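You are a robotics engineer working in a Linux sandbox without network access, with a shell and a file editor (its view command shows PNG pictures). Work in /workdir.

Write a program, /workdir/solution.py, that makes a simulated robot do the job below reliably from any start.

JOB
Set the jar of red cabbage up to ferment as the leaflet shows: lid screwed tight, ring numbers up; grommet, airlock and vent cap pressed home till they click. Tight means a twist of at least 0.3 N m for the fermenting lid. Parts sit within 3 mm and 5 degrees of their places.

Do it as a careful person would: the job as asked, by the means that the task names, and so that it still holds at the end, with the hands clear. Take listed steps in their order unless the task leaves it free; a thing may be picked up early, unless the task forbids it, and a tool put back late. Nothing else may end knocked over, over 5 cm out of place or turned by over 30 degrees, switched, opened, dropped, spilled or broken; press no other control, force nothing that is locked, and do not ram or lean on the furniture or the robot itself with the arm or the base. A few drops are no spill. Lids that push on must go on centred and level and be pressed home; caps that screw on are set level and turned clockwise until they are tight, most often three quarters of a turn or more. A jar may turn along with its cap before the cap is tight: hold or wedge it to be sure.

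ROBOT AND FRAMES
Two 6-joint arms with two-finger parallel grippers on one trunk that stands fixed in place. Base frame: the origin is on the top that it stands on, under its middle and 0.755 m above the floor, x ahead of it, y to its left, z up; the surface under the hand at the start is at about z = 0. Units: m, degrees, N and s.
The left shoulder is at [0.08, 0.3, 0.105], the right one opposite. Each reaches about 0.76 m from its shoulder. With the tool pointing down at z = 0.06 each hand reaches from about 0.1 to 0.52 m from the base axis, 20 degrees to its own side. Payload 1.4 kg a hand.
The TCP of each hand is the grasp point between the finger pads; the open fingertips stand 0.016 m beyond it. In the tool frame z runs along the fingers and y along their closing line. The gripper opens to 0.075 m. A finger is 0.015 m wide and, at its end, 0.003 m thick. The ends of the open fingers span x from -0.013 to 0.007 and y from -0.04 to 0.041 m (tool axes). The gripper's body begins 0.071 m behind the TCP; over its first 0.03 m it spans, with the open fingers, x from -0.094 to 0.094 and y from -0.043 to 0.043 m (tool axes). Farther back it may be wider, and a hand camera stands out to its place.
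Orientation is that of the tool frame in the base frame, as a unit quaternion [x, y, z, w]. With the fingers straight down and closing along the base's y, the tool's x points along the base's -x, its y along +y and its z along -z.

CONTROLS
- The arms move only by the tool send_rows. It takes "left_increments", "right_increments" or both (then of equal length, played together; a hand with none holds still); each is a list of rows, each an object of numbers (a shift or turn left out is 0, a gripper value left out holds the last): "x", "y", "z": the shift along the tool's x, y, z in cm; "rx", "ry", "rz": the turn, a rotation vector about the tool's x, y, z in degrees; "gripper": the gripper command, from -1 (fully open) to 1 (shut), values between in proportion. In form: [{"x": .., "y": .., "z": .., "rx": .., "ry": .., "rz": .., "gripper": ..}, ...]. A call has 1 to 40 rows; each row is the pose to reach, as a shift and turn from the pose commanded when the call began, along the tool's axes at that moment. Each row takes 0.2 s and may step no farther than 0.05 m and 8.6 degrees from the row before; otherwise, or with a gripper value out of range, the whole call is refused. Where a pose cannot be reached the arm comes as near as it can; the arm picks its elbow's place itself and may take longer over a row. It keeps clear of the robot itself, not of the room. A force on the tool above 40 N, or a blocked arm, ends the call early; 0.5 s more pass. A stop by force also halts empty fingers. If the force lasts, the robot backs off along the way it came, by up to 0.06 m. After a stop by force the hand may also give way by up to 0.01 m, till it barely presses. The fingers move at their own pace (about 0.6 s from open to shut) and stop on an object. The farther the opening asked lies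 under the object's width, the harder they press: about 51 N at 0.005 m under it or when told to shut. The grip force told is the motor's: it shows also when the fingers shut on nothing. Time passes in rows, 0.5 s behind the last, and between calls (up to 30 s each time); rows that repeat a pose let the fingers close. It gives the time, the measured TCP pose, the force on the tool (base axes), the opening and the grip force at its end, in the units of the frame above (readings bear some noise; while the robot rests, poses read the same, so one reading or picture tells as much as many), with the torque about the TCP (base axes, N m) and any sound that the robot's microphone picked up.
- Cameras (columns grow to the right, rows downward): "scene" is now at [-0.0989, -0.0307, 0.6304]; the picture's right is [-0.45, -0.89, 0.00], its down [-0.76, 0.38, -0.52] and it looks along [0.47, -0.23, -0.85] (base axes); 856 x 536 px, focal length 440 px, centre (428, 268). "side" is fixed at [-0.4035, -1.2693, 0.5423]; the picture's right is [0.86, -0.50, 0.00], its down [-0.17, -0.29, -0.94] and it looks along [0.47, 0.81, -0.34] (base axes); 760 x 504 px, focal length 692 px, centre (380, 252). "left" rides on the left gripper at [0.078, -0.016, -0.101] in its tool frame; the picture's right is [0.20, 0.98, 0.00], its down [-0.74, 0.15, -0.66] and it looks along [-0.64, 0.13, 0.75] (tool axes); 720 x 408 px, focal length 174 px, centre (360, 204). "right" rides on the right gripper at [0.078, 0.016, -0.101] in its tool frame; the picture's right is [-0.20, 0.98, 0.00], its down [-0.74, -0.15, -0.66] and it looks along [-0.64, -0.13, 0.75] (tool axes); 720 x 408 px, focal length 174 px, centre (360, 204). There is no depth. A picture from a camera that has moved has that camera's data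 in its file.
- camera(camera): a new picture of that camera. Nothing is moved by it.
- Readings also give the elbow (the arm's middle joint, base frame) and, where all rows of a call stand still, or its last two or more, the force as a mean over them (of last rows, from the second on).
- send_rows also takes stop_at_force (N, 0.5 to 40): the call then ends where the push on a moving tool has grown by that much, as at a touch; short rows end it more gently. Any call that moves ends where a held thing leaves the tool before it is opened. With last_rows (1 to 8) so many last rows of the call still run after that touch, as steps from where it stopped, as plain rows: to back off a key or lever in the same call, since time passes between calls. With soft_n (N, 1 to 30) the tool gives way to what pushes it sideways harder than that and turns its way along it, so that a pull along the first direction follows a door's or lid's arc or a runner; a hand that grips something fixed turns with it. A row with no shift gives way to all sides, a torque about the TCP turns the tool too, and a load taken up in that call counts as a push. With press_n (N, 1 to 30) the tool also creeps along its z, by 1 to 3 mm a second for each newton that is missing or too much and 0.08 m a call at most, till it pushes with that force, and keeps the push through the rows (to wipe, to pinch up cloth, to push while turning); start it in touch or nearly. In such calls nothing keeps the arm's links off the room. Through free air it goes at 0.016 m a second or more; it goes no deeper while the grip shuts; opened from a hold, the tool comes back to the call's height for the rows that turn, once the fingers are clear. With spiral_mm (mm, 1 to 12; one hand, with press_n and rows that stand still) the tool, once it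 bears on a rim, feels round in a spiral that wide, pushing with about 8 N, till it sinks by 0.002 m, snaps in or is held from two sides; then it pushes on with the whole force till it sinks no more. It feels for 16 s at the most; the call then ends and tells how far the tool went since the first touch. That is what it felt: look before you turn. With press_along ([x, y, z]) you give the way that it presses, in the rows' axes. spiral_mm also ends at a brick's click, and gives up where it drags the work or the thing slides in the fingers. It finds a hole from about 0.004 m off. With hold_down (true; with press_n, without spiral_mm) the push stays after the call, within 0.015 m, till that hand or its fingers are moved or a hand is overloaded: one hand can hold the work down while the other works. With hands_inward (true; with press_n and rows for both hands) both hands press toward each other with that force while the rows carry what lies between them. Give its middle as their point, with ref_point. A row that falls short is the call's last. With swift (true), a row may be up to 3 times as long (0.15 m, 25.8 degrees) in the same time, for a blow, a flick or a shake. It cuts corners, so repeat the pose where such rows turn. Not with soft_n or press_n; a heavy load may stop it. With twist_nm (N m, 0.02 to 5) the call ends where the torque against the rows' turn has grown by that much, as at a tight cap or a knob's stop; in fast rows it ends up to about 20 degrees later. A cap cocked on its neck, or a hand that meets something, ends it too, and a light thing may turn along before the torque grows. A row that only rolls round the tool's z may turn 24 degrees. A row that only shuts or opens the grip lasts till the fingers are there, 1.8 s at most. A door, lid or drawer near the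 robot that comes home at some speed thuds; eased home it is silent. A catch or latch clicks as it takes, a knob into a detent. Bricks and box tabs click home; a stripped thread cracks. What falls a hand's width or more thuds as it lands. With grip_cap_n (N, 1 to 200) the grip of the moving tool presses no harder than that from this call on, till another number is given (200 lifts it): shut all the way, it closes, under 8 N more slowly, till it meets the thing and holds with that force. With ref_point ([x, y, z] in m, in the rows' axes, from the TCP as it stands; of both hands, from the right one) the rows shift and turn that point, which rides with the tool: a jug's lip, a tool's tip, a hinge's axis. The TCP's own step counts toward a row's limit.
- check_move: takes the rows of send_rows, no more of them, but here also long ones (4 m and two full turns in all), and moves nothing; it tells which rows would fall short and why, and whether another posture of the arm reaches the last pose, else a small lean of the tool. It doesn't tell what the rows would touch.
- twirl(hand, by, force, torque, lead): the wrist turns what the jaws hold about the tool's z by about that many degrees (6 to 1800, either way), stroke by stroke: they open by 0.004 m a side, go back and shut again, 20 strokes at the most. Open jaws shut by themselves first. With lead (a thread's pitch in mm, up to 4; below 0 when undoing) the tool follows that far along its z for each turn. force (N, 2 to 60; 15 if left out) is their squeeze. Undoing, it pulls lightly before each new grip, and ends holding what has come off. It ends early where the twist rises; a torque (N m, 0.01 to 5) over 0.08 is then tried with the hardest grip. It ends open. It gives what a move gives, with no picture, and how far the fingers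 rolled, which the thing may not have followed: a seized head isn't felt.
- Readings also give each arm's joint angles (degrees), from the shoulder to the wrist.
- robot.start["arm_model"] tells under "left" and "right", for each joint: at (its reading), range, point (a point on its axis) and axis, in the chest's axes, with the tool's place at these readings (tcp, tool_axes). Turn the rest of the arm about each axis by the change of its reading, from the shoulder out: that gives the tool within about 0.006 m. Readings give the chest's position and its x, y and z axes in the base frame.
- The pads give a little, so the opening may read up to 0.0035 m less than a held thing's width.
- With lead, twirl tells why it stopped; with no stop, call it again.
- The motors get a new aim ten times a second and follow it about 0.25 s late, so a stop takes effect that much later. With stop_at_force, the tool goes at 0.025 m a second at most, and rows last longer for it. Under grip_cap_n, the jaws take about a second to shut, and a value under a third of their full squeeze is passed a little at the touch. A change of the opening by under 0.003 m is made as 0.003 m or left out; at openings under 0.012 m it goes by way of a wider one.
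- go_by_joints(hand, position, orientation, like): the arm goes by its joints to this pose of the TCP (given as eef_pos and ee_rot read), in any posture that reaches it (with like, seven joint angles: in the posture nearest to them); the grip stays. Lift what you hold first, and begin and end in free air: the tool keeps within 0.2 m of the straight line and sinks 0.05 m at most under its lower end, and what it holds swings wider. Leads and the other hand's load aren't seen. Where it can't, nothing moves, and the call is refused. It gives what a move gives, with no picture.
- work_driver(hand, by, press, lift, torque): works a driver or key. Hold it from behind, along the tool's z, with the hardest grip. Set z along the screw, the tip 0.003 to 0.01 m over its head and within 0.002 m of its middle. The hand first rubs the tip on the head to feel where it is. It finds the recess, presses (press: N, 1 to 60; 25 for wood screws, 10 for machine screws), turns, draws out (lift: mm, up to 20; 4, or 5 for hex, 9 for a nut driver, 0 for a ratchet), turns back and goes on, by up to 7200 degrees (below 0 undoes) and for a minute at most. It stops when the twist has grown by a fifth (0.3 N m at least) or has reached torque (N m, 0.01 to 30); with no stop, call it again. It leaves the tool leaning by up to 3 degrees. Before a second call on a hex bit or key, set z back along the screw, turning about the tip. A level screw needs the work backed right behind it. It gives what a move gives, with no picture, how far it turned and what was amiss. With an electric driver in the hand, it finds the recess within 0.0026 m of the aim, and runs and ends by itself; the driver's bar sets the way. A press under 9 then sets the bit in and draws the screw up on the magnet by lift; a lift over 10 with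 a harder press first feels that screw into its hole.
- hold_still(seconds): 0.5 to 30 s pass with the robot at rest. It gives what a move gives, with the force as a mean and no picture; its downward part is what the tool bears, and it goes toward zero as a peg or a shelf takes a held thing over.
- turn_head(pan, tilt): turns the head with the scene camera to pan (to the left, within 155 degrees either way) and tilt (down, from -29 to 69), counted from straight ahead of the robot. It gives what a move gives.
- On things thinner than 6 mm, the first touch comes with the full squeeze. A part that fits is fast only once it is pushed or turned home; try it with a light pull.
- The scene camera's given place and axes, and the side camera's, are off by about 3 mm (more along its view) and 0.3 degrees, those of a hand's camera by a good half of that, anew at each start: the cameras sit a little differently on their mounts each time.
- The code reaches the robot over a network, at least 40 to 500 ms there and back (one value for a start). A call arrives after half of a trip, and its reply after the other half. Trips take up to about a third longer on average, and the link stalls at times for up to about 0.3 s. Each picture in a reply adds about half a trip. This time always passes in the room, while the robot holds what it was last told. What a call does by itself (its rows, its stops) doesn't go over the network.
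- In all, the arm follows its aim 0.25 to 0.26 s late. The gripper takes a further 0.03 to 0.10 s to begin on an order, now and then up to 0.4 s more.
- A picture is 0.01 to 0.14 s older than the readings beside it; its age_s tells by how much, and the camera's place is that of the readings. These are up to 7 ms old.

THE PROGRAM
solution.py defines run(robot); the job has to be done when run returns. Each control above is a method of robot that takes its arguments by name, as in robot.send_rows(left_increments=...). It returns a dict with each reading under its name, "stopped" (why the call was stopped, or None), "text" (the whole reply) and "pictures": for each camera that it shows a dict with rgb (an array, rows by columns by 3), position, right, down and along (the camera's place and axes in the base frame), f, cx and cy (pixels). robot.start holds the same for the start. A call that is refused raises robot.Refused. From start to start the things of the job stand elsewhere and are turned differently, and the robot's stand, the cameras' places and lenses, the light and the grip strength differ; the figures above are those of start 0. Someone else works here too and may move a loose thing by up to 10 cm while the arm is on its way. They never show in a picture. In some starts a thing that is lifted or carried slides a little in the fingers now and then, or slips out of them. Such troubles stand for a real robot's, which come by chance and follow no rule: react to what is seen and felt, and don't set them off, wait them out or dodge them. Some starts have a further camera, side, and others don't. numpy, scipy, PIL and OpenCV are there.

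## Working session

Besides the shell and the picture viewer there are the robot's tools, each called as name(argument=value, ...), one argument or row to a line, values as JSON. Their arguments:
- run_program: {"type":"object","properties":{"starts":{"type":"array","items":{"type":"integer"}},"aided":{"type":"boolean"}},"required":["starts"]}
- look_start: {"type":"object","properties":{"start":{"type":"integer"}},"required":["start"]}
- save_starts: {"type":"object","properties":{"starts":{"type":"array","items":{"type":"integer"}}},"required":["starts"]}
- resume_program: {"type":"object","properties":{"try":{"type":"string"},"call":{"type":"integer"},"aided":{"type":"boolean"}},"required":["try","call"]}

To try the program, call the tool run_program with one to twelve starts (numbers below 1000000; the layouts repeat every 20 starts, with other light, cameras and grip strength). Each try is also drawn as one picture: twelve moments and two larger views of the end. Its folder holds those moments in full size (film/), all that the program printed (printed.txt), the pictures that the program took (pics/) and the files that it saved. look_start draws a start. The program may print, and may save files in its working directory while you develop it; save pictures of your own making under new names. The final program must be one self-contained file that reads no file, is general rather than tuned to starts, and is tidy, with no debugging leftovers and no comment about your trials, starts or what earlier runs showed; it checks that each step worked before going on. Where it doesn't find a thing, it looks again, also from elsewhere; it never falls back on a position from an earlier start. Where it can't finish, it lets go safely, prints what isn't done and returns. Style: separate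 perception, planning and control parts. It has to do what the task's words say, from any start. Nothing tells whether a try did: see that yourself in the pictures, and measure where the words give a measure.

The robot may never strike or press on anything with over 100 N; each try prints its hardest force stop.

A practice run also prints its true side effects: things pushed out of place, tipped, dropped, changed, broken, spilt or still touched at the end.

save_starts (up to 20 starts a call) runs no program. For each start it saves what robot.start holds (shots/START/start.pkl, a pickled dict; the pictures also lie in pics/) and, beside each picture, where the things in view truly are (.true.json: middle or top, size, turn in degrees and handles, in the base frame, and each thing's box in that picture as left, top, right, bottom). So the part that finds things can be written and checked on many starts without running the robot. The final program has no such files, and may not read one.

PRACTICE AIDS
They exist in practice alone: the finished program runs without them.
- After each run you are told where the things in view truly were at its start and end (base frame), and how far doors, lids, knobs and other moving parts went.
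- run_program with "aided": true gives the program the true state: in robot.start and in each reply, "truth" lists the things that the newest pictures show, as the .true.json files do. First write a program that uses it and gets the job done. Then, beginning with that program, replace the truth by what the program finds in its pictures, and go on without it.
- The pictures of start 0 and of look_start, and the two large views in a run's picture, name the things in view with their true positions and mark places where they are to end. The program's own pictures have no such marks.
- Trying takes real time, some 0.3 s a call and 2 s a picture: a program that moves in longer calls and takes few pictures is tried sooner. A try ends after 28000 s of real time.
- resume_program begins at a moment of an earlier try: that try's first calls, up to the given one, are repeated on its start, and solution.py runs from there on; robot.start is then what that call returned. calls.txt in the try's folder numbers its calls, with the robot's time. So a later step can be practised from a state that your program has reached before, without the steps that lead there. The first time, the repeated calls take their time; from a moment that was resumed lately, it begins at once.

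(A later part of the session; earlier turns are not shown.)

```bash
cd /workdir && wc -l src/*.py && cat src/p0_geometry.py src/p1_things.py src/p1_z_parts.py
```

```text
   171 src/p0_geometry.py
   157 src/p1_things.py
   118 src/p1_z_parts.py
   239 src/p2_robot.py
   266 src/p3_views.py
   441 src/p4_parts.py
   456 src/p5_plan.py
   198 src/p6_control.py
   792 src/p7_job.py
  2838 total
"""Sets a jar of red cabbage up to ferment, in the order of its leaflet.

The file has five parts: geometry, models (of the things and the robot), perception, planning
and control. The job itself is put together from them at the end.

Lengths are in metres and angles in radians, except in tables marked mm. The world frame has its
origin on the table under the middle of the board, x across the board and z up.
"""
import copy
import functools
import itertools

import cv2
import numpy as np
from scipy.linalg import block_diag
from scipy.sparse.csgraph import dijkstra
from scipy.spatial import ConvexHull
from scipy.spatial.transform import Rotation

# ======================================================================================
# Geometry
# ======================================================================================

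MM = 1e-3
DEG = np.pi / 180
UP = np.array([0.0, 0.0, 1.0])
X, Y, Z = 0, 1, 2
TURNS = np.arange(72) * 5 * DEG


def norm(v):
    return np.linalg.norm(v, axis=-1)


def unit(v):
    return v / (norm(v)[..., None] + 1e-12)


def dot(a, b):
    return (a * b).sum(-1)


def angle_between(a, b):
    return np.arccos(np.clip(dot(unit(a), unit(b)), -1, 1))


def pose(place=(0, 0, 0), axes=np.eye(3)):
    """4 x 4 pose(s) from a place and a rotation matrix."""
    place, axes = np.asarray(place, float), np.asarray(axes, float)
    out = np.zeros(np.broadcast_shapes(place.shape[:-1], axes.shape[:-2]) + (4, 4))
    out[..., :3, :3], out[..., :3, 3], out[..., 3, 3] = axes, place, 1
    return out


def turn(axis, angle):
    """Pose(s) of a turn about the X, Y or Z axis."""
    i, j = (axis + 1) % 3, (axis + 2) % 3
    out = np.zeros(np.shape(angle) + (4, 4))
    out[..., axis, axis] = out[..., 3, 3] = 1
    out[..., i, i] = out[..., j, j] = np.cos(angle)
    out[..., j, i] = np.sin(angle)
    out[..., i, j] = -out[..., j, i]
    return out


def inverse(T):
    axes = np.swapaxes(T[..., :3, :3], -1, -2)
    return pose(-(axes @ T[..., :3, 3:])[..., 0], axes)


def apply(T, points):
    """Points (n x 3) carried by one pose or by each of many."""
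    return np.asarray(points, float) @ np.swapaxes(T[..., :3, :3], -1, -2) + T[..., None, :3, 3]


def spin(vector):
    """Rotation matrix of a rotation vector."""
    return cv2.Rodrigues(np.asarray(vector, float))[0]


def spin_vector(axes):
    return Rotation.from_matrix(axes).as_rotvec()


def nudged(T, step):
    """A pose shifted by step[:3] and turned about its own origin by step[3:], in world axes."""
    return pose(T[:3, 3] + step[:3], spin(step[3:]) @ T[:3, :3])


def difference(A, B):
    """The step that nudges pose B to pose A."""
    return np.r_[A[:3, 3] - B[:3, 3], spin_vector(A[:3, :3] @ B[:3, :3].T)]


def carried(lever):
    """The matrix that turns a step of a body into the step of a frame that rides on it, a lever away."""
    rates = np.eye(6)
    rates[:3, 3:] = np.cross(lever, np.eye(3))
    return rates


def in_axes_of(T):
    """The matrix that turns a step along a pose's own axes into one along the world's."""
    return np.kron(np.eye(2), T[:3, :3])


def along_axis(place, axis):
    """A pose whose z is the given axis and whose y is level."""
    axis = unit(np.asarray(axis, float))
    side = np.cross(UP, axis)
    side = unit(side) if norm(side) > 1e-6 else np.array([0.0, 1.0, 0.0])
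    return pose(place, np.c_[np.cross(side, axis), side, axis])


def grid(*values):
    """Every combination of the values, as one flat array for each."""
    return [a.ravel() for a in np.meshgrid(*values, indexing="ij")]


def circle(radius, spacing):
    """Angles that divide a circle into arcs of about a length."""
    return np.linspace(0, 2 * np.pi, max(14, int(2 * np.pi * radius / spacing)), endpoint=False)


def spread_of(place, tilt):
    """The covariance of a pose from the spread of its place and of its tilt."""
    return np.diag(np.r_[np.broadcast_to(place, 3), np.broadcast_to(tilt, 3)] ** 2)


def robust_weight(residual, scale):
    return 1 / (1 + (residual / scale) ** 2) ** 2


class Block:
    """A convex body, kept as its corners and the planes that bound it."""

    def __init__(self, corners, planes=None):
        self.corners = np.asarray(corners, float)
        if planes is None:
            planes = np.unique(np.round(ConvexHull(self.corners).equations, 6), axis=0)
        self.planes = planes

    @classmethod
    def box(cls, xs, ys, zs):
        """From its spans in mm."""
        return cls(np.transpose(grid(xs, ys, zs)) * MM)

    @classmethod
    def drum(cls, x, y, radius, zs):
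        """An upright cylinder, in mm."""
        around, z = grid(np.arange(10) * np.pi / 5, zs)
        return cls(np.c_[x + radius * np.cos(around), y + radius * np.sin(around), z] * MM)

    def moved(self, T):
        return Block(apply(T, self.corners), self.planes @ inverse(T))

    def grown(self, margin):
        return Block(self.corners, self.planes - (0, 0, 0, margin))

    def distance(self, points):
        """How far points lie outside; near the corners it errs on the short side."""
        return (points @ self.planes[:, :3].T + self.planes[:, 3]).max(-1)

    def hides(self, eye, points):
        """Which points lie behind the body as seen from the eye."""
        height = self.planes[:, :3] @ eye + self.planes[:, 3]
        rate = (points - eye) @ self.planes[:, :3].T
        crossing = -height / np.where(np.abs(rate) < 1e-12, 1e-12, rate)
        enter = np.where(rate < 0, crossing, 0).max(-1)
        leave = np.where(rate < 0, 1, crossing).min(-1)
        return enter < leave


# ======================================================================================
# Models: the board and what is fixed to it
# ======================================================================================

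BOARD_HALF = np.array([120, 310]) * MM
BOARD_TOP = 12 * MM
BOARD_COLOUR = np.array([110.0, 122.0, 106.0])
JAR_RIM = 136 * MM
WORK_AREA = np.array([330, 640]) * MM
LEAFLET_FACE = np.array([(266.8, -140, 3.3), (266.8, 280.4, 3.3), (418.1, 280.4, 265.6), (418.1, -140, 265.6)]) * MM

BOARD = Block.box((-120, 120), (-310, 310), (-10, 12))
HOLDER = Block.box((-56, 56), (-56, 56), (0, 38))
CABBAGE = Block.box((-44, 44), (-44, 44), (12, 86))
GLASS = Block.drum(0, 0, 50, (80, 138))
SOCKETS = [Block.drum(50, -120, 17, (0, 32)), Block.drum(-69, -201, 15, (0, 20))]
BACKDROP = [Block.box((258, 700), (-900, 900), (0, 130)), Block.box((300, 700), (-900, 900), (0, 450))]
HEAD_POST = Block.drum(-20, 0, 70, (0, 700))
SCREENS = [BOARD.grown(-2 * MM), Block(np.r_[LEAFLET_FACE, LEAFLET_FACE + (0.1, 0, 0)])]


def ground(points, inset=0.0):
    """The height of board or table under some points."""
    inside = (BOARD_HALF - np.abs(points[..., :2])).min(-1) - inset
    return BOARD_TOP * np.clip(inside / (1.5 * MM), 0, 1)


def board_edges(eye):
    """Lines (from, to, side on which it is darker) that can be seen from the eye whatever the
    stage of the job: the outlines of board, holder and leaflet."""
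    lines = []
    for k, sign in zip(*grid((X, Y), (-1, 1))):
        out, run = np.eye(3)[k] * sign, np.eye(3)[1 - k]
        if eye @ out > BOARD_HALF[k]:
            middle, dark = out * (BOARD_HALF[k] - 0.4 * MM) + 11.2 * MM * UP, out - UP
        else:
            middle = out * (BOARD_HALF[k] - 2.4 * MM) + 10 * MM * UP
            dark = unit(np.cross(eye - middle, run))
            dark *= np.sign(dark @ out)
            middle += 2 * MM * dark
        lines.append((middle - run * BOARD_HALF[1 - k], middle + run * BOARD_HALF[1 - k], dark))
        if eye @ out > 70 * MM:
            middle = (55.6 * out + 36.6 * UP) * MM
            lines.append((middle - run * 52 * MM, middle + run * 52 * MM, out - UP))
    for a, b in zip(LEAFLET_FACE, np.roll(LEAFLET_FACE, -1, 0)):
        lines.append((a, b, unit(a + b - 2 * LEAFLET_FACE.mean(0))))
    return lines


# ======================================================================================
# Models: the parts
# ======================================================================================

class Shape:
    """A solid of revolution, given by its section (radius, height in mm; anticlockwise).
    Its frame lies on its axis at half its height, with z toward the end that is to be on top."""

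    def __init__(self, section):
        section = np.array(section, float) * MM
        self.radius, self.height = section.max(0)
        self.section = section - (0, self.height / 2)
        self.reach = norm(self.section).max()
        self.normals = unit(np.roll(self.section, -1, 0) - self.section)[:, ::-1] * (1, -1)
        self.cell = 0.25 * MM
        self.filled = np.zeros((int(self.radius / self.cell) + 3, int(self.height / self.cell) + 5), np.uint8)
        cv2.fillPoly(self.filled, [np.round(section[:, ::-1] / self.cell + (2, 0)).astype(np.int32)], 1)
        self.outlines = {}
        around, k = grid(np.arange(12) * np.pi / 6, np.flatnonzero(section[:, 0] > 0))
        self.corners = self.revolve(self.section[k], around)
        self.spacing = np.clip(self.reach / 11, 1.2 * MM, 3.5 * MM)
        rings = np.concatenate([np.linspace(a, b, int(norm(b - a) / self.spacing) + 1, endpoint=False)
                                for a, b in zip(self.section, np.roll(self.section, -1, 0))])
        self.surface = np.concatenate([self.revolve(ring, circle(ring[0], self.spacing)) for ring in rings])
        radii, heights = np.nonzero(self.filled)
        self.centre_of_mass = UP * ((np.average(heights, weights=radii) - 2) * self.cell - self.height / 2)

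    @staticmethod
    def revolve(in_section, around):
        radius, height = np.moveaxis(np.asarray(in_section), -1, 0)
        return np.stack(np.broadcast_arrays(radius * np.cos(around), radius * np.sin(around), height), -1)

    def contains(self, points):
        i = np.minimum(norm(points[..., :2]) / self.cell + 0.5, self.filled.shape[0] - 1).astype(int)
        j = np.clip((points[..., 2] + self.height / 2) / self.cell + 2.5, 0, self.filled.shape[1] - 1).astype(int)
        return self.filled[i, j] > 0

    def distance(self, points):
        """How far points (in the shape's frame) lie outside the solid."""
        flat = np.stack([norm(points[..., :2]), points[..., 2]], -1)[..., None, :] - self.section
        sides = np.roll(self.section, -1, 0) - self.section
        share = np.clip(dot(flat, sides) / dot(sides, sides), 0, 1)
        return norm(flat - share[..., None] * sides).min(-1) * np.where(self.contains(points), -1, 1)

    def outline(self, T, eye):
        """The edges that show from the eye when the shape has pose T: their points, runs and outward
        directions in the world, and which of them lie against the background."""
        local = apply(inverse(T), [eye])[0]
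        key = (round(np.arctan2(local[2], norm(local[:2])) / (2 * DEG)), round(np.log(norm(local)) / 0.15))
        if key not in self.outlines:
            self.outlines[key] = self.trace(self.revolve(
                np.exp(key[1] * 0.15) * np.array([np.cos(key[0] * 2 * DEG), np.sin(key[0] * 2 * DEG)]), 0))
        points, runs, outs, outer = self.outlines[key]
        T = T @ turn(Z, np.arctan2(local[1], local[0]))
        return apply(T, points), runs @ T[:3, :3].T, outs @ T[:3, :3].T, outer

    def trace(self, eye):
        """Rims and flanks as seen from an eye in the shape's x-z plane."""
        found = []
        for i, (corner, normal) in enumerate(zip(self.section, self.normals)):
            before, after = self.normals[i - 1], self.section[(i + 1) % len(self.section)]
            if corner[0] > 0 and before[0] * normal[1] - before[1] * normal[0] > 0:
                around = circle(corner[0], self.spacing)
                points = self.revolve(corner, around)
                faces = sum(dot(self.revolve(n, around), eye - points) > 0 for n in (before, normal))
                sharp = (faces == 1) | ((faces == 2) & (before @ normal < 0.5))
                found.append([a[sharp] for a in (points, self.revolve((1, 0), around + np.pi / 2),
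                                                 self.revolve(unit(before + normal), around), faces == 1)])
            grazing = (normal @ corner - normal[1] * eye[2]) / (normal[0] * eye[0] + 1e-12)
            if normal[0] > 0.05 and abs(grazing) < 1:
                count = max(1, int(norm(after - corner) / self.spacing))
                share, around = grid((np.arange(count) + 0.5) / count, np.arccos(grazing) * np.array([-1, 1]))
                found.append([self.revolve(corner + share[:, None] * (after - corner), around),
                              self.revolve(unit(after - corner), around), self.revolve(normal, around), share > 0])
        points, runs, outs, rims = (np.concatenate(column) for column in zip(*found))
        rays = unit(eye - points)[:, None] * np.arange(0, 2 * self.reach, 0.8 * MM)[:, None]
        hidden = self.contains((points + 0.6 * MM * outs)[:, None] + rays).any(1)
        outer = rims & ~self.contains((points + 1.5 * MM * outs)[:, None] - rays).any(1)
        return [a[~hidden] for a in (points, runs, outs, outer)]


class Solid:
    """A shape at a pose; it serves wherever a Block does."""

    def __init__(self, shape, T):
        self.shape, self.T = shape, T
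        self.corners = apply(T, shape.corners)

    def moved(self, T):
        return Solid(self.shape, T @ self.T)

    def distance(self, points):
        local = apply(inverse(self.T), points)
        distance = norm(local) - self.shape.reach
        near = distance < 30 * MM
        distance[near] = self.shape.distance(local[near])
        return distance

    def hides(self, eye, points):
        eye, points = apply(inverse(self.T), [eye])[0], apply(inverse(self.T), points)
        rays, reach = unit(points - eye), self.shape.reach
        near = norm(np.cross(rays, eye)) < reach
        lengths = -dot(rays[near], eye)[:, None] + np.arange(-reach, reach, 1 * MM)
        inside = self.shape.contains(eye + rays[near, None] * lengths[..., None])
        near[near] = (inside & (lengths < norm(points[near] - eye)[:, None])).any(1)
        return near


class Colour:
    """A range of colours: middle and spread of log(red/green), log(blue/green) and log(brightness),
    and how the first two drift with the third."""

    def __init__(self, middle, spread, drift):
        self.middle = np.float32(middle)
        self.whiten = np.float32(np.array([(1, 0, 0), (0, 1, 0), (-drift[0], -drift[1], 1)]) / spread)

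    @staticmethod
    def of(rgb):
        red, green, blue = np.moveaxis(np.maximum(rgb, 0) + 6, -1, 0)
        return np.log(np.stack([red / green, blue / green, (red + green + blue) / 360], -1))

    def misfit(self, colours):
        return np.square((colours - self.middle) @ self.whiten) @ np.ones(3, np.float32)


GROUNDS = (Colour((-0.09, -0.16, -0.3), (0.022, 0.03, 0.35), (-0.06, 0.11)),
           Colour((0.43, -0.35, -0.95), (0.1, 0.11, 0.4), (-0.2, 0.12)))


class Part:
    """What is known of a part beforehand. `rests` are the tilts of its axis (degrees) at which it can
    lie still, each with a handicap for being unusual. `waists` are the stretches by which it can be
    carried (width, from and to; in mm). Its weight is in newtons."""

    def __init__(self, name, section, colour, rests, waists, weight=0.1):
        self.name, self.shape, self.colour, self.weight = name, Shape(section), colour, weight
        self.rests = {tilt * DEG: handicap for tilt, handicap in rests.items()}
        self.waists = np.array(waists) * MM


PLATE = Part("press plate", [(0, 0), (35.1, 0), (35.1, 2.6), (6.2, 2.6), (6.2, 42), (0, 42)],
             Colour((-0.41, -0.72, -0.5), (0.065, 0.11, 0.4), (0.08, 0.34)),
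             {0: 0, 126: 0.05}, [(12.4, 22, 40)])
WEIGHT = Part("stoneware weight", [(7.1, 0), (33, 0), (33, 12.5), (12.9, 12.5), (12.9, 31), (7.1, 31)],
              Colour((0.115, -0.325, -0.15), (0.03, 0.036, 0.35), (-0.06, 0.14)),
              {0: 0, 90: 0.08, 137: 0.05, 180: 0.08}, [(25.8, 17, 29), (66, 2, 11)], 1.1)
LID = Part("fermenting lid", [(7.2, 16), (41.5, 16), (41.5, 0), (44.9, 0), (44.9, 19), (21.5, 19), (21.5, 37.7),
                              (15.8, 37.7), (15.8, 49), (7.2, 49)],
           Colour((0.04, -0.12, 0.05), (0.027, 0.032, 0.33), (-0.06, 0.11)),
           {0: 0, 141: 0.05, 180: 0.08}, [(45, 23, 37), (31.6, 39, 48)], 0.35)
RING = Part("day counter ring", [(16.55, 0), (25.9, 0), (25.9, 10), (16.55, 10)],
            Colour((-0.39, 0.35, -0.6), (0.13, 0.11, 0.55), (0.21, -0.12)), {0: 0, 90: 0.12}, [(51.8, 0, 10)])
GROMMET = Part("grommet", [(4.6, 0), (6.2, 0), (6.2, 9.5), (11.6, 9.5), (11.6, 17), (4.6, 17)],
               Colour((0.05, -0.085, -1.6), (0.05, 0.055, 0.38), (-0.04, 0.04)),
               {0: 0, 60: 0.06, 90: 0.03, 180: 0.06}, [(23.2, 9.5, 17), (12.4, 0, 7)])
AIRLOCK = Part("airlock", [(0, 0), (2.3, 0), (3.9, 2.7), (3.9, 14.8), (8.2, 14.8), (8.2, 19.4), (15, 26.2), (15, 77),
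                           (14, 77), (14, 30), (0, 30)],
               Colour((-0.04, -0.05, 0.3), (0.03, 0.027, 0.24), (-0.03, 0.06)),
               {90: 0, 180: 0.08}, [(30, 28, 74), (7.8, 2, 9)])
FLOAT = Part("airlock float", [(0, 26.5), (7.4, 26.5), (7.4, 0), (9.8, 0), (9.8, 28), (0, 28)],
             Colour((0.245, -1.25, -0.35), (0.055, 0.25, 0.45), (-0.04, 0.16)), {0: 0, 90: 0.03}, [(19.8, 3, 25)])
CAP = Part("vent cap", [(0, 8), (16.5, 8), (16.5, 0), (19.1, 0), (19.1, 11), (0, 11)],
           Colour((1.0, -0.2, -0.65), (0.22, 0.07, 0.5), (-0.11, 0.14)), {0: 0, 90: 0.12, 180: 0.08}, [(38.2, 0, 11)])
PARTS = (PLATE, RING, CAP, FLOAT, WEIGHT, LID, AIRLOCK, GROMMET)
ROLLERS = (GROMMET, AIRLOCK, FLOAT)
JAR = Part("jar", [(38.1, 0), (39.6, 0), (39.6, 2.2), (38.1, 2.2)],
           Colour((0.02, -0.09, 0.15), (0.07, 0.05, 0.3), (0, 0.05)), {}, [])
JAR_WALL = Solid(Shape([(37.5, 0), (54, 0), (54, 30), (41, 38), (40, 52), (37.5, 52)]), pose((0, 0, 111 * MM)))


class Step:
    """How a part is held and where it goes. Lengths are given in mm.

    `width` is the part's where it is gripped, with the fingertips one of the heights `tips` over its
    foot, and `crown` the opening at which both fingertips bear on its top. `entry` and `seat` are the
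    heights of its foot over the foot of its base where the two begin to overlap and where it is home.
    `bore` is the radius on which they fit, below zero if the part goes into its base and not over
    it, and `play` the gap between them.
    """

    def __init__(self, part, base, finish, width, tips, crown, leans, squeeze, entry, seat, bore, play):
        self.part, self.base, self.finish = part, base, finish
        self.tips, self.leans, self.squeeze = np.array(tips) * MM, np.array(leans) * DEG, squeeze
        self.width, self.crown, self.entry, self.seat = np.array([width, crown, entry, seat]) * MM
        self.bore, self.play = bore * MM, play * MM

    def goal(self, base_pose, height):
        """The part's pose with its foot at a height over the foot of its base."""
        return base_pose @ pose((0, 0, height + (self.part.shape.height - self.base.shape.height) / 2))

    def offset(self, base_pose, part_pose):
        """Where the part's foot is, in the axes of its base and from the foot of that."""
        foot = apply(inverse(base_pose) @ part_pose, [(0, 0, -self.part.shape.height / 2)])[0]
        return foot + (0, 0, self.base.shape.height / 2)

    def engaged(self, base_pose, part_pose):
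        """Whether the part has gone into its base, or over it."""
        offset = self.offset(base_pose, part_pose)
        depth = self.entry - offset[Z]
        return (3 * MM < depth < self.entry - self.seat + 8 * MM and norm(offset[:2]) < self.play + 4 * MM + 0.2 * depth
                and angle_between(base_pose[:3, Z], part_pose[:3, Z]) < 20 * DEG)


STEEP, MIDDLING, SLOPING = (15, 8, 22, 0, 30), (18, 12, 25, 6, 32), (30, 24, 36, 18, 44)
SIDEWAYS = (75, 65, 85, 55, 95, 110, -75, -65, -85, -55, -95, -110)
LEAFLET = (
    #    part    base     finish   width tips          crown leans             squeeze entry seat  bore   play
    Step(PLATE,   JAR,     "loose", 12.4, [24],         0,  STEEP,               30, 2.2, -42.5, -35.1, 2.4),
    Step(WEIGHT,  PLATE,   "loose", 25.8, [16],         17, STEEP,               50, 42,  3.2,   7.1,   0.9),
    Step(LID,     JAR,     "screw", 45.0, [22],         20, STEEP,               50, 2.2, -13.6, 41.5,  1.2),
    Step(RING,    LID,     "set",   51.8, [2],          39, MIDDLING,            25, 49,  37.7,  16.5,  0.8),
    Step(GROMMET, LID,     "click", 23.2, [10.5],       13, MIDDLING + SIDEWAYS, 5,  49,  41,    -6.2,  1.0),
    Step(AIRLOCK, GROMMET, "click", 30.0, [42, 54, 32], 26, SIDEWAYS,            50, 17,  2.2,   -3.9,  2.0),
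    Step(FLOAT,   AIRLOCK, "drop",  19.8, [16],         0,  SLOPING + SIDEWAYS,  15, 77,  33.5,  -9.9,  3.1),
    Step(CAP,     AIRLOCK, "click", 38.2, [2],          13, SLOPING,             25, 77,  69,    16.5,  1.2),
)
STEP_OF = {step.part: step for step in LEAFLET}


def home(part):
    """The pose at which a part is to end."""
    if part is JAR:
        return pose((0, 0, JAR_RIM))
    return STEP_OF[part].goal(home(STEP_OF[part].base), STEP_OF[part].seat)
```

```bash
cd /workdir && cat src/p2_robot.py
```

```text
# ======================================================================================
# Models: the robot
# ======================================================================================

SIDES = ("left", "right")
JOINT_AXES = (Z, Y, Y, Y, Z, X)
STIFFNESS = np.array([80.0, 80.0, 80.0, 10.0, 10.0, 10.0])
FULL_OPENING = 75 * MM

# One finger in the tool frame, with its pad on y = 0 (mm).
FINGER = np.array([(7, 0, 16), (-3, 0, 16), (7, 3, 16), (-3, 3, 16), (9.5, 0, -2), (10, 0, -68), (9.5, 25, -66),
                   (9.5, 19, -47), (-13, 0, 5), (-64, 0, -68), (-55, 20, -68)]) * MM
FINGERTIP = FINGER[[0, 1, 4, 8]]
FINGERS = {sign: Block(FINGER * (1, sign, 1)) for sign in (-1, 1)}
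HEEL = Block.box((-95, -50), (0, 25), (-72, -49))  # Only the finger on the tool's +y side has one.
HAND_BODY = [Block.box((-84, -2), (-54, 54), (-102, -64)), Block.drum(-44, 0, 33, (-200, -100))]
HAND_CAMERA = [Block.box((60, 96), (-34, 34), (-122, -88)), Block.box((-20, 70), (-22, 22), (-150, -112))]
ARM_LINKS = {0: Block.drum(0, 0, 55, (-105, 40)),
             1: Block.box((-30, 295), (-42, 42), (-36, 36)),
             2: Block.box((-30, 285), (-40, 40), (-30, 75)),
             3: Block.box((-30, 105), (-40, 40), (-55, 55))}


FINGER_BACK = np.array([(-4.1, -1.9, 8), (-51.2, 1.1, -45)]) * MM
FINGER_FRONT = np.array([(7, 1.5, 14), (9.6, 2.8, -2), (10.1, 5, -17), (9.6, 11.8, -32), (9.2, 18.1, -46)]) * MM


def finger_edges(eye):
    """The outlines of the open fingers, in the tool frame, as the hand's camera sees them."""
    lines = []
    for sign in (-1, 1):
        for corners, out in ((FINGER_BACK, -1), (FINGER_FRONT, 1)):
            corners = (corners + (0, FULL_OPENING / 2, 0)) * (1, sign, 1)
            lines += [(a, b, (0, out * sign, 0)) for a, b in zip(corners, corners[1:])]
    return lines


class Arm:
    """Kinematics of one arm as its motors tell them, in the robot's base frame.

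    The joints are a turn about the vertical, three about parallel level axes, a sideways swing
    and a roll. Their angles count from the arm stretched out along x.
    """

    def __init__(self, model, chest):
        live = [i for i, axis in enumerate(model["axis"]) if any(axis)]
        point = np.array(model["point"])[live] + chest
        axis = unit(np.array(model["axis"])[live])
        at = np.array(model["at"])[live] * DEG
        wrist = point[4] + axis[4] * dot(point[5] - point[4], axis[4])
        self.start_pose = pose(np.array(model["tcp"]) + chest,
                               Rotation.from_matrix(np.transpose(model["tool_axes"])).as_matrix())
        self.foot = np.r_[point[0, :2], point[1, 2]]
        heading = np.arctan2(-axis[1, 0], axis[1, 1])
        spans = np.diff([self.foot, point[1], point[2], point[3], wrist], axis=0) @ turn(Z, heading)[:3, :3]
        pitch = np.arctan2(-spans[1:, 2], spans[1:, 0])
        self.links = np.r_[0, np.hypot(spans[:, 0], spans[:, 2]), 0]
        self.tool = np.eye(4)
        swing = np.arcsin(dot(self.start_pose[:3, 2], axis[1]))
        q = np.r_[heading, pitch[0], np.diff(pitch), swing, 0]
        sign = np.sign([dot(frame[:3, k], a) for frame, k, a in zip(self.chain(q), JOINT_AXES, axis)])
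        q[5] = sign[5] * at[5]
        self.tool = inverse(self.chain(q)[-1]) @ self.start_pose
        ends = (np.array(model["range"])[live] * DEG - at[:, None]) * sign[:, None] + q[:, None]
        self.low, self.high = ends.min(1), ends.max(1)
        self.low[2] = max(self.low[2], 12 * DEG)

    def chain(self, q):
        """The frames of the six links and of the tool."""
        frames = [pose(self.foot)]
        for i, axis in enumerate(JOINT_AXES):
            joint = turn(axis, q[..., i])
            joint[..., 0, 3] = self.links[i]
            frames.append(frames[-1] @ joint)
        return frames[1:] + [frames[-1] @ self.tool]

    def forward(self, q):
        return self.chain(q)[-1]

    def joints_for(self, T):
        """Joint angles (elbow up) for tool pose(s); NaN where the arm is too short."""
        wrist = T @ inverse(self.tool)
        offset = wrist[..., :3, 3] - self.foot
        heading = np.arctan2(offset[..., 1], offset[..., 0])
        axes = turn(Z, -heading) @ wrist
        swing = np.arcsin(np.clip(axes[..., 1, 0], -1, 1))
        pitch = np.arctan2(-axes[..., 2, 0], axes[..., 0, 0])
        rest = turn(Z, -swing) @ turn(Y, -pitch) @ axes
        _, shoulder, upper, fore, last, _ = self.links
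        out = norm(offset[..., :2]) - shoulder - last * np.cos(pitch)
        down = -offset[..., 2] - last * np.sin(pitch)
        bend = (out ** 2 + down ** 2 - upper ** 2 - fore ** 2) / (2 * upper * fore)
        elbow = np.arccos(np.where(np.abs(bend) < 1, bend, np.nan))
        lift = np.arctan2(down, out) - np.arctan2(fore * np.sin(elbow), upper + fore * np.cos(elbow))
        return np.stack([heading, lift, elbow, pitch - lift - elbow, swing,
                         np.arctan2(rest[..., 2, 1], rest[..., 1, 1])], -1)

    def margin(self, q):
        """The angle left to the nearest joint limit."""
        return np.nan_to_num(np.minimum(q - self.low, self.high - q).min(-1), nan=-1.0)

    @staticmethod
    def jacobian(frames, point):
        """Shift of a point that rides with the tool, and the tool's turn, for each joint's turn."""
        axes = np.stack([f[..., :3, k] for f, k in zip(frames, JOINT_AXES)], -2)
        levers = point[..., None, :] - np.stack([f[..., :3, 3] for f in frames[:6]], -2)
        return np.swapaxes(np.concatenate([np.cross(axes, levers), axes], -1), -1, -2)


class CameraModel:
    """An uncertain state that turns a reading into a camera's true pose."""

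    def __init__(self, state, spread):
        self.state, self.first_cov = state, np.diag(np.square(spread))
        self.cov = self.first_cov.copy()

    def predict(self, reading):
        """The camera's world pose and its covariance."""
        T, by_state = self.camera(reading, self.state)
        return T, by_state @ self.cov @ by_state.T

    def learn(self, camera, measured, information, pull):
        """Takes in what a picture tells, as normal equations for a step from the measured pose.
        A surprise makes the model less sure of what it knew before."""
        for doubt in (0.001, 0.02, 0.2, 1.0):
            state, prior = self.state, np.linalg.inv(self.cov + doubt * self.first_cov)
            for _ in range(3):
                T, by_state = camera(state)
                total = prior + by_state.T @ information @ by_state
                state = state + np.linalg.solve(total, by_state.T @ (pull + information @ difference(measured, T))
                                                + prior @ (self.state - state))
            if (state - self.state) @ prior @ (state - self.state) < 12:
                break
        self.state, self.cov = state, np.linalg.inv(total)


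class HeadModel(CameraModel):
    """Where the scene camera truly is, given where it is said to be."""

    def __init__(self, base):
        super().__init__(np.zeros(6), np.repeat([4 * MM, 0.4 * DEG], 3))
        self.base = base

    def expect(self, told):
        self.cov += 0.02 * self.first_cov
        return told

    def camera(self, told, state):
        """The camera's world pose and its derivative by the state."""
        T = self.base @ told
        return T @ nudged(np.eye(4), state), in_axes_of(T)


class ArmModel(CameraModel):
    """Where an arm truly is, given its readings. Every picture of its camera refines the state:
    offsets of the joints, their sag under gravity, their play, and the poses of foot and camera."""

    OFFSET, SAG, PLAY, FOOT, MOUNT = (slice(i, i + 6) for i in range(0, 30, 6))
    PLAY_SPREAD = np.array([0.15, 0.06, 0.06, 0.12, 0.12, 0.15]) * DEG

    def __init__(self, arm, base, told_camera):
        self.arm, self.base = arm, base
        self.mount = inverse(arm.start_pose) @ told_camera
        self.seen_at = arm.joints_for(arm.start_pose)
        state = np.zeros(30)
        state[self.OFFSET] = np.array([0, 0.25, 0.9, 0, 0, 0]) * DEG
        state[self.SAG] = np.array([0, 0.5, -1.2, 3.5, 4.5, 1.5]) * DEG
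        state[self.FOOT] = (0, 0, 0, 0, -1 * DEG, 0)
        super().__init__(state, np.r_[np.array([0.7, 0.7, 0.7, 3, 1.5, 4]) * DEG,
                                      np.array([0.1, 1, 1, 1.5, 1.5, 1.5]) * DEG, self.PLAY_SPREAD,
                                      np.array([6, 6, 3]) * MM, np.array([0.4, 0.5, 0.5]) * DEG,
                                      np.array([1.7, 1.7, 2.5]) * MM, [0.2 * DEG] * 3])

    def lever(self, q):
        frames = self.arm.chain(q)
        return -self.arm.jacobian(frames, frames[-1][..., :3, 3])[..., 2, :]

    def bend(self, q, state):
        return state[self.OFFSET] + state[self.PLAY] + state[self.SAG] * self.lever(q)

    def stand(self, state):
        foot = pose(self.arm.foot)
        return self.base @ nudged(foot, state[self.FOOT]) @ inverse(foot)

    def chain(self, q, state=None):
        """World frames of the links and the tool at these readings."""
        state = self.state if state is None else state
        stand = self.stand(state)
        return [stand @ frame for frame in self.arm.chain(q + self.bend(q, state))]

    def tool(self, q):
        return self.chain(q)[-1]

    def joints_for(self, T):
        """The readings at which the tool has the given world pose(s)."""
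        true = self.arm.joints_for(inverse(self.stand(self.state)) @ T)
        return true - self.bend(true - self.bend(true, self.state), self.state)

    def torques(self, q, point, force):
        """The joint torques that give a force at a point of the tool frame."""
        frames = self.chain(q)
        rates = self.arm.jacobian(frames, apply(frames[-1], [point])[..., 0, :])[..., :3, :]
        return (np.asarray(force)[..., None] * rates).sum(-2)

    def lens(self, state=None):
        """The camera's pose in the tool frame."""
        return self.mount @ nudged(np.eye(4), (self.state if state is None else state)[self.MOUNT])

    def mounting(self, state):
        """That pose and its derivative by the state."""
        T = self.lens(state)
        return T, np.hstack([np.zeros((6, 24)), in_axes_of(T)])

    def expect(self, q):
        """Gets ready for a new picture: the play of the joints that have moved is unknown again."""
        kept = np.ones(30)
        kept[self.PLAY] = np.exp(-np.abs(q - self.seen_at) / (np.array([1, 8, 8, 8, 8, 8]) * DEG) - 0.03)
        self.state *= kept
        self.cov *= np.outer(kept, kept)
        self.cov[self.PLAY, self.PLAY] += np.diag((1 - kept[self.PLAY] ** 2) * self.PLAY_SPREAD ** 2)
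        self.seen_at = q
        return q

    def camera(self, q, state):
        """The camera's world pose and its derivative by the state."""
        frames = self.chain(q, state)
        T = frames[-1] @ self.lens(state)
        by_joint = self.arm.jacobian(frames, T[:3, 3])
        by_foot = carried(T[:3, 3] - frames[0][:3, 3]) @ in_axes_of(self.base)
        return T, np.hstack([by_joint, by_joint * self.lever(q), by_joint, by_foot, in_axes_of(T)])

    def blocks(self, q, opening, with_camera=True):
        """The arm's bodies in the world."""
        frames = self.chain(q)
        hand = [block.moved(pose((0, sign * opening / 2, 0))) for sign, block in (*FINGERS.items(), (1, HEEL))]
        hand += HAND_BODY + (HAND_CAMERA if with_camera else [])
        return [b.moved(frames[-1]) for b in hand] + [b.moved(frames[i]) for i, b in ARM_LINKS.items()]
```

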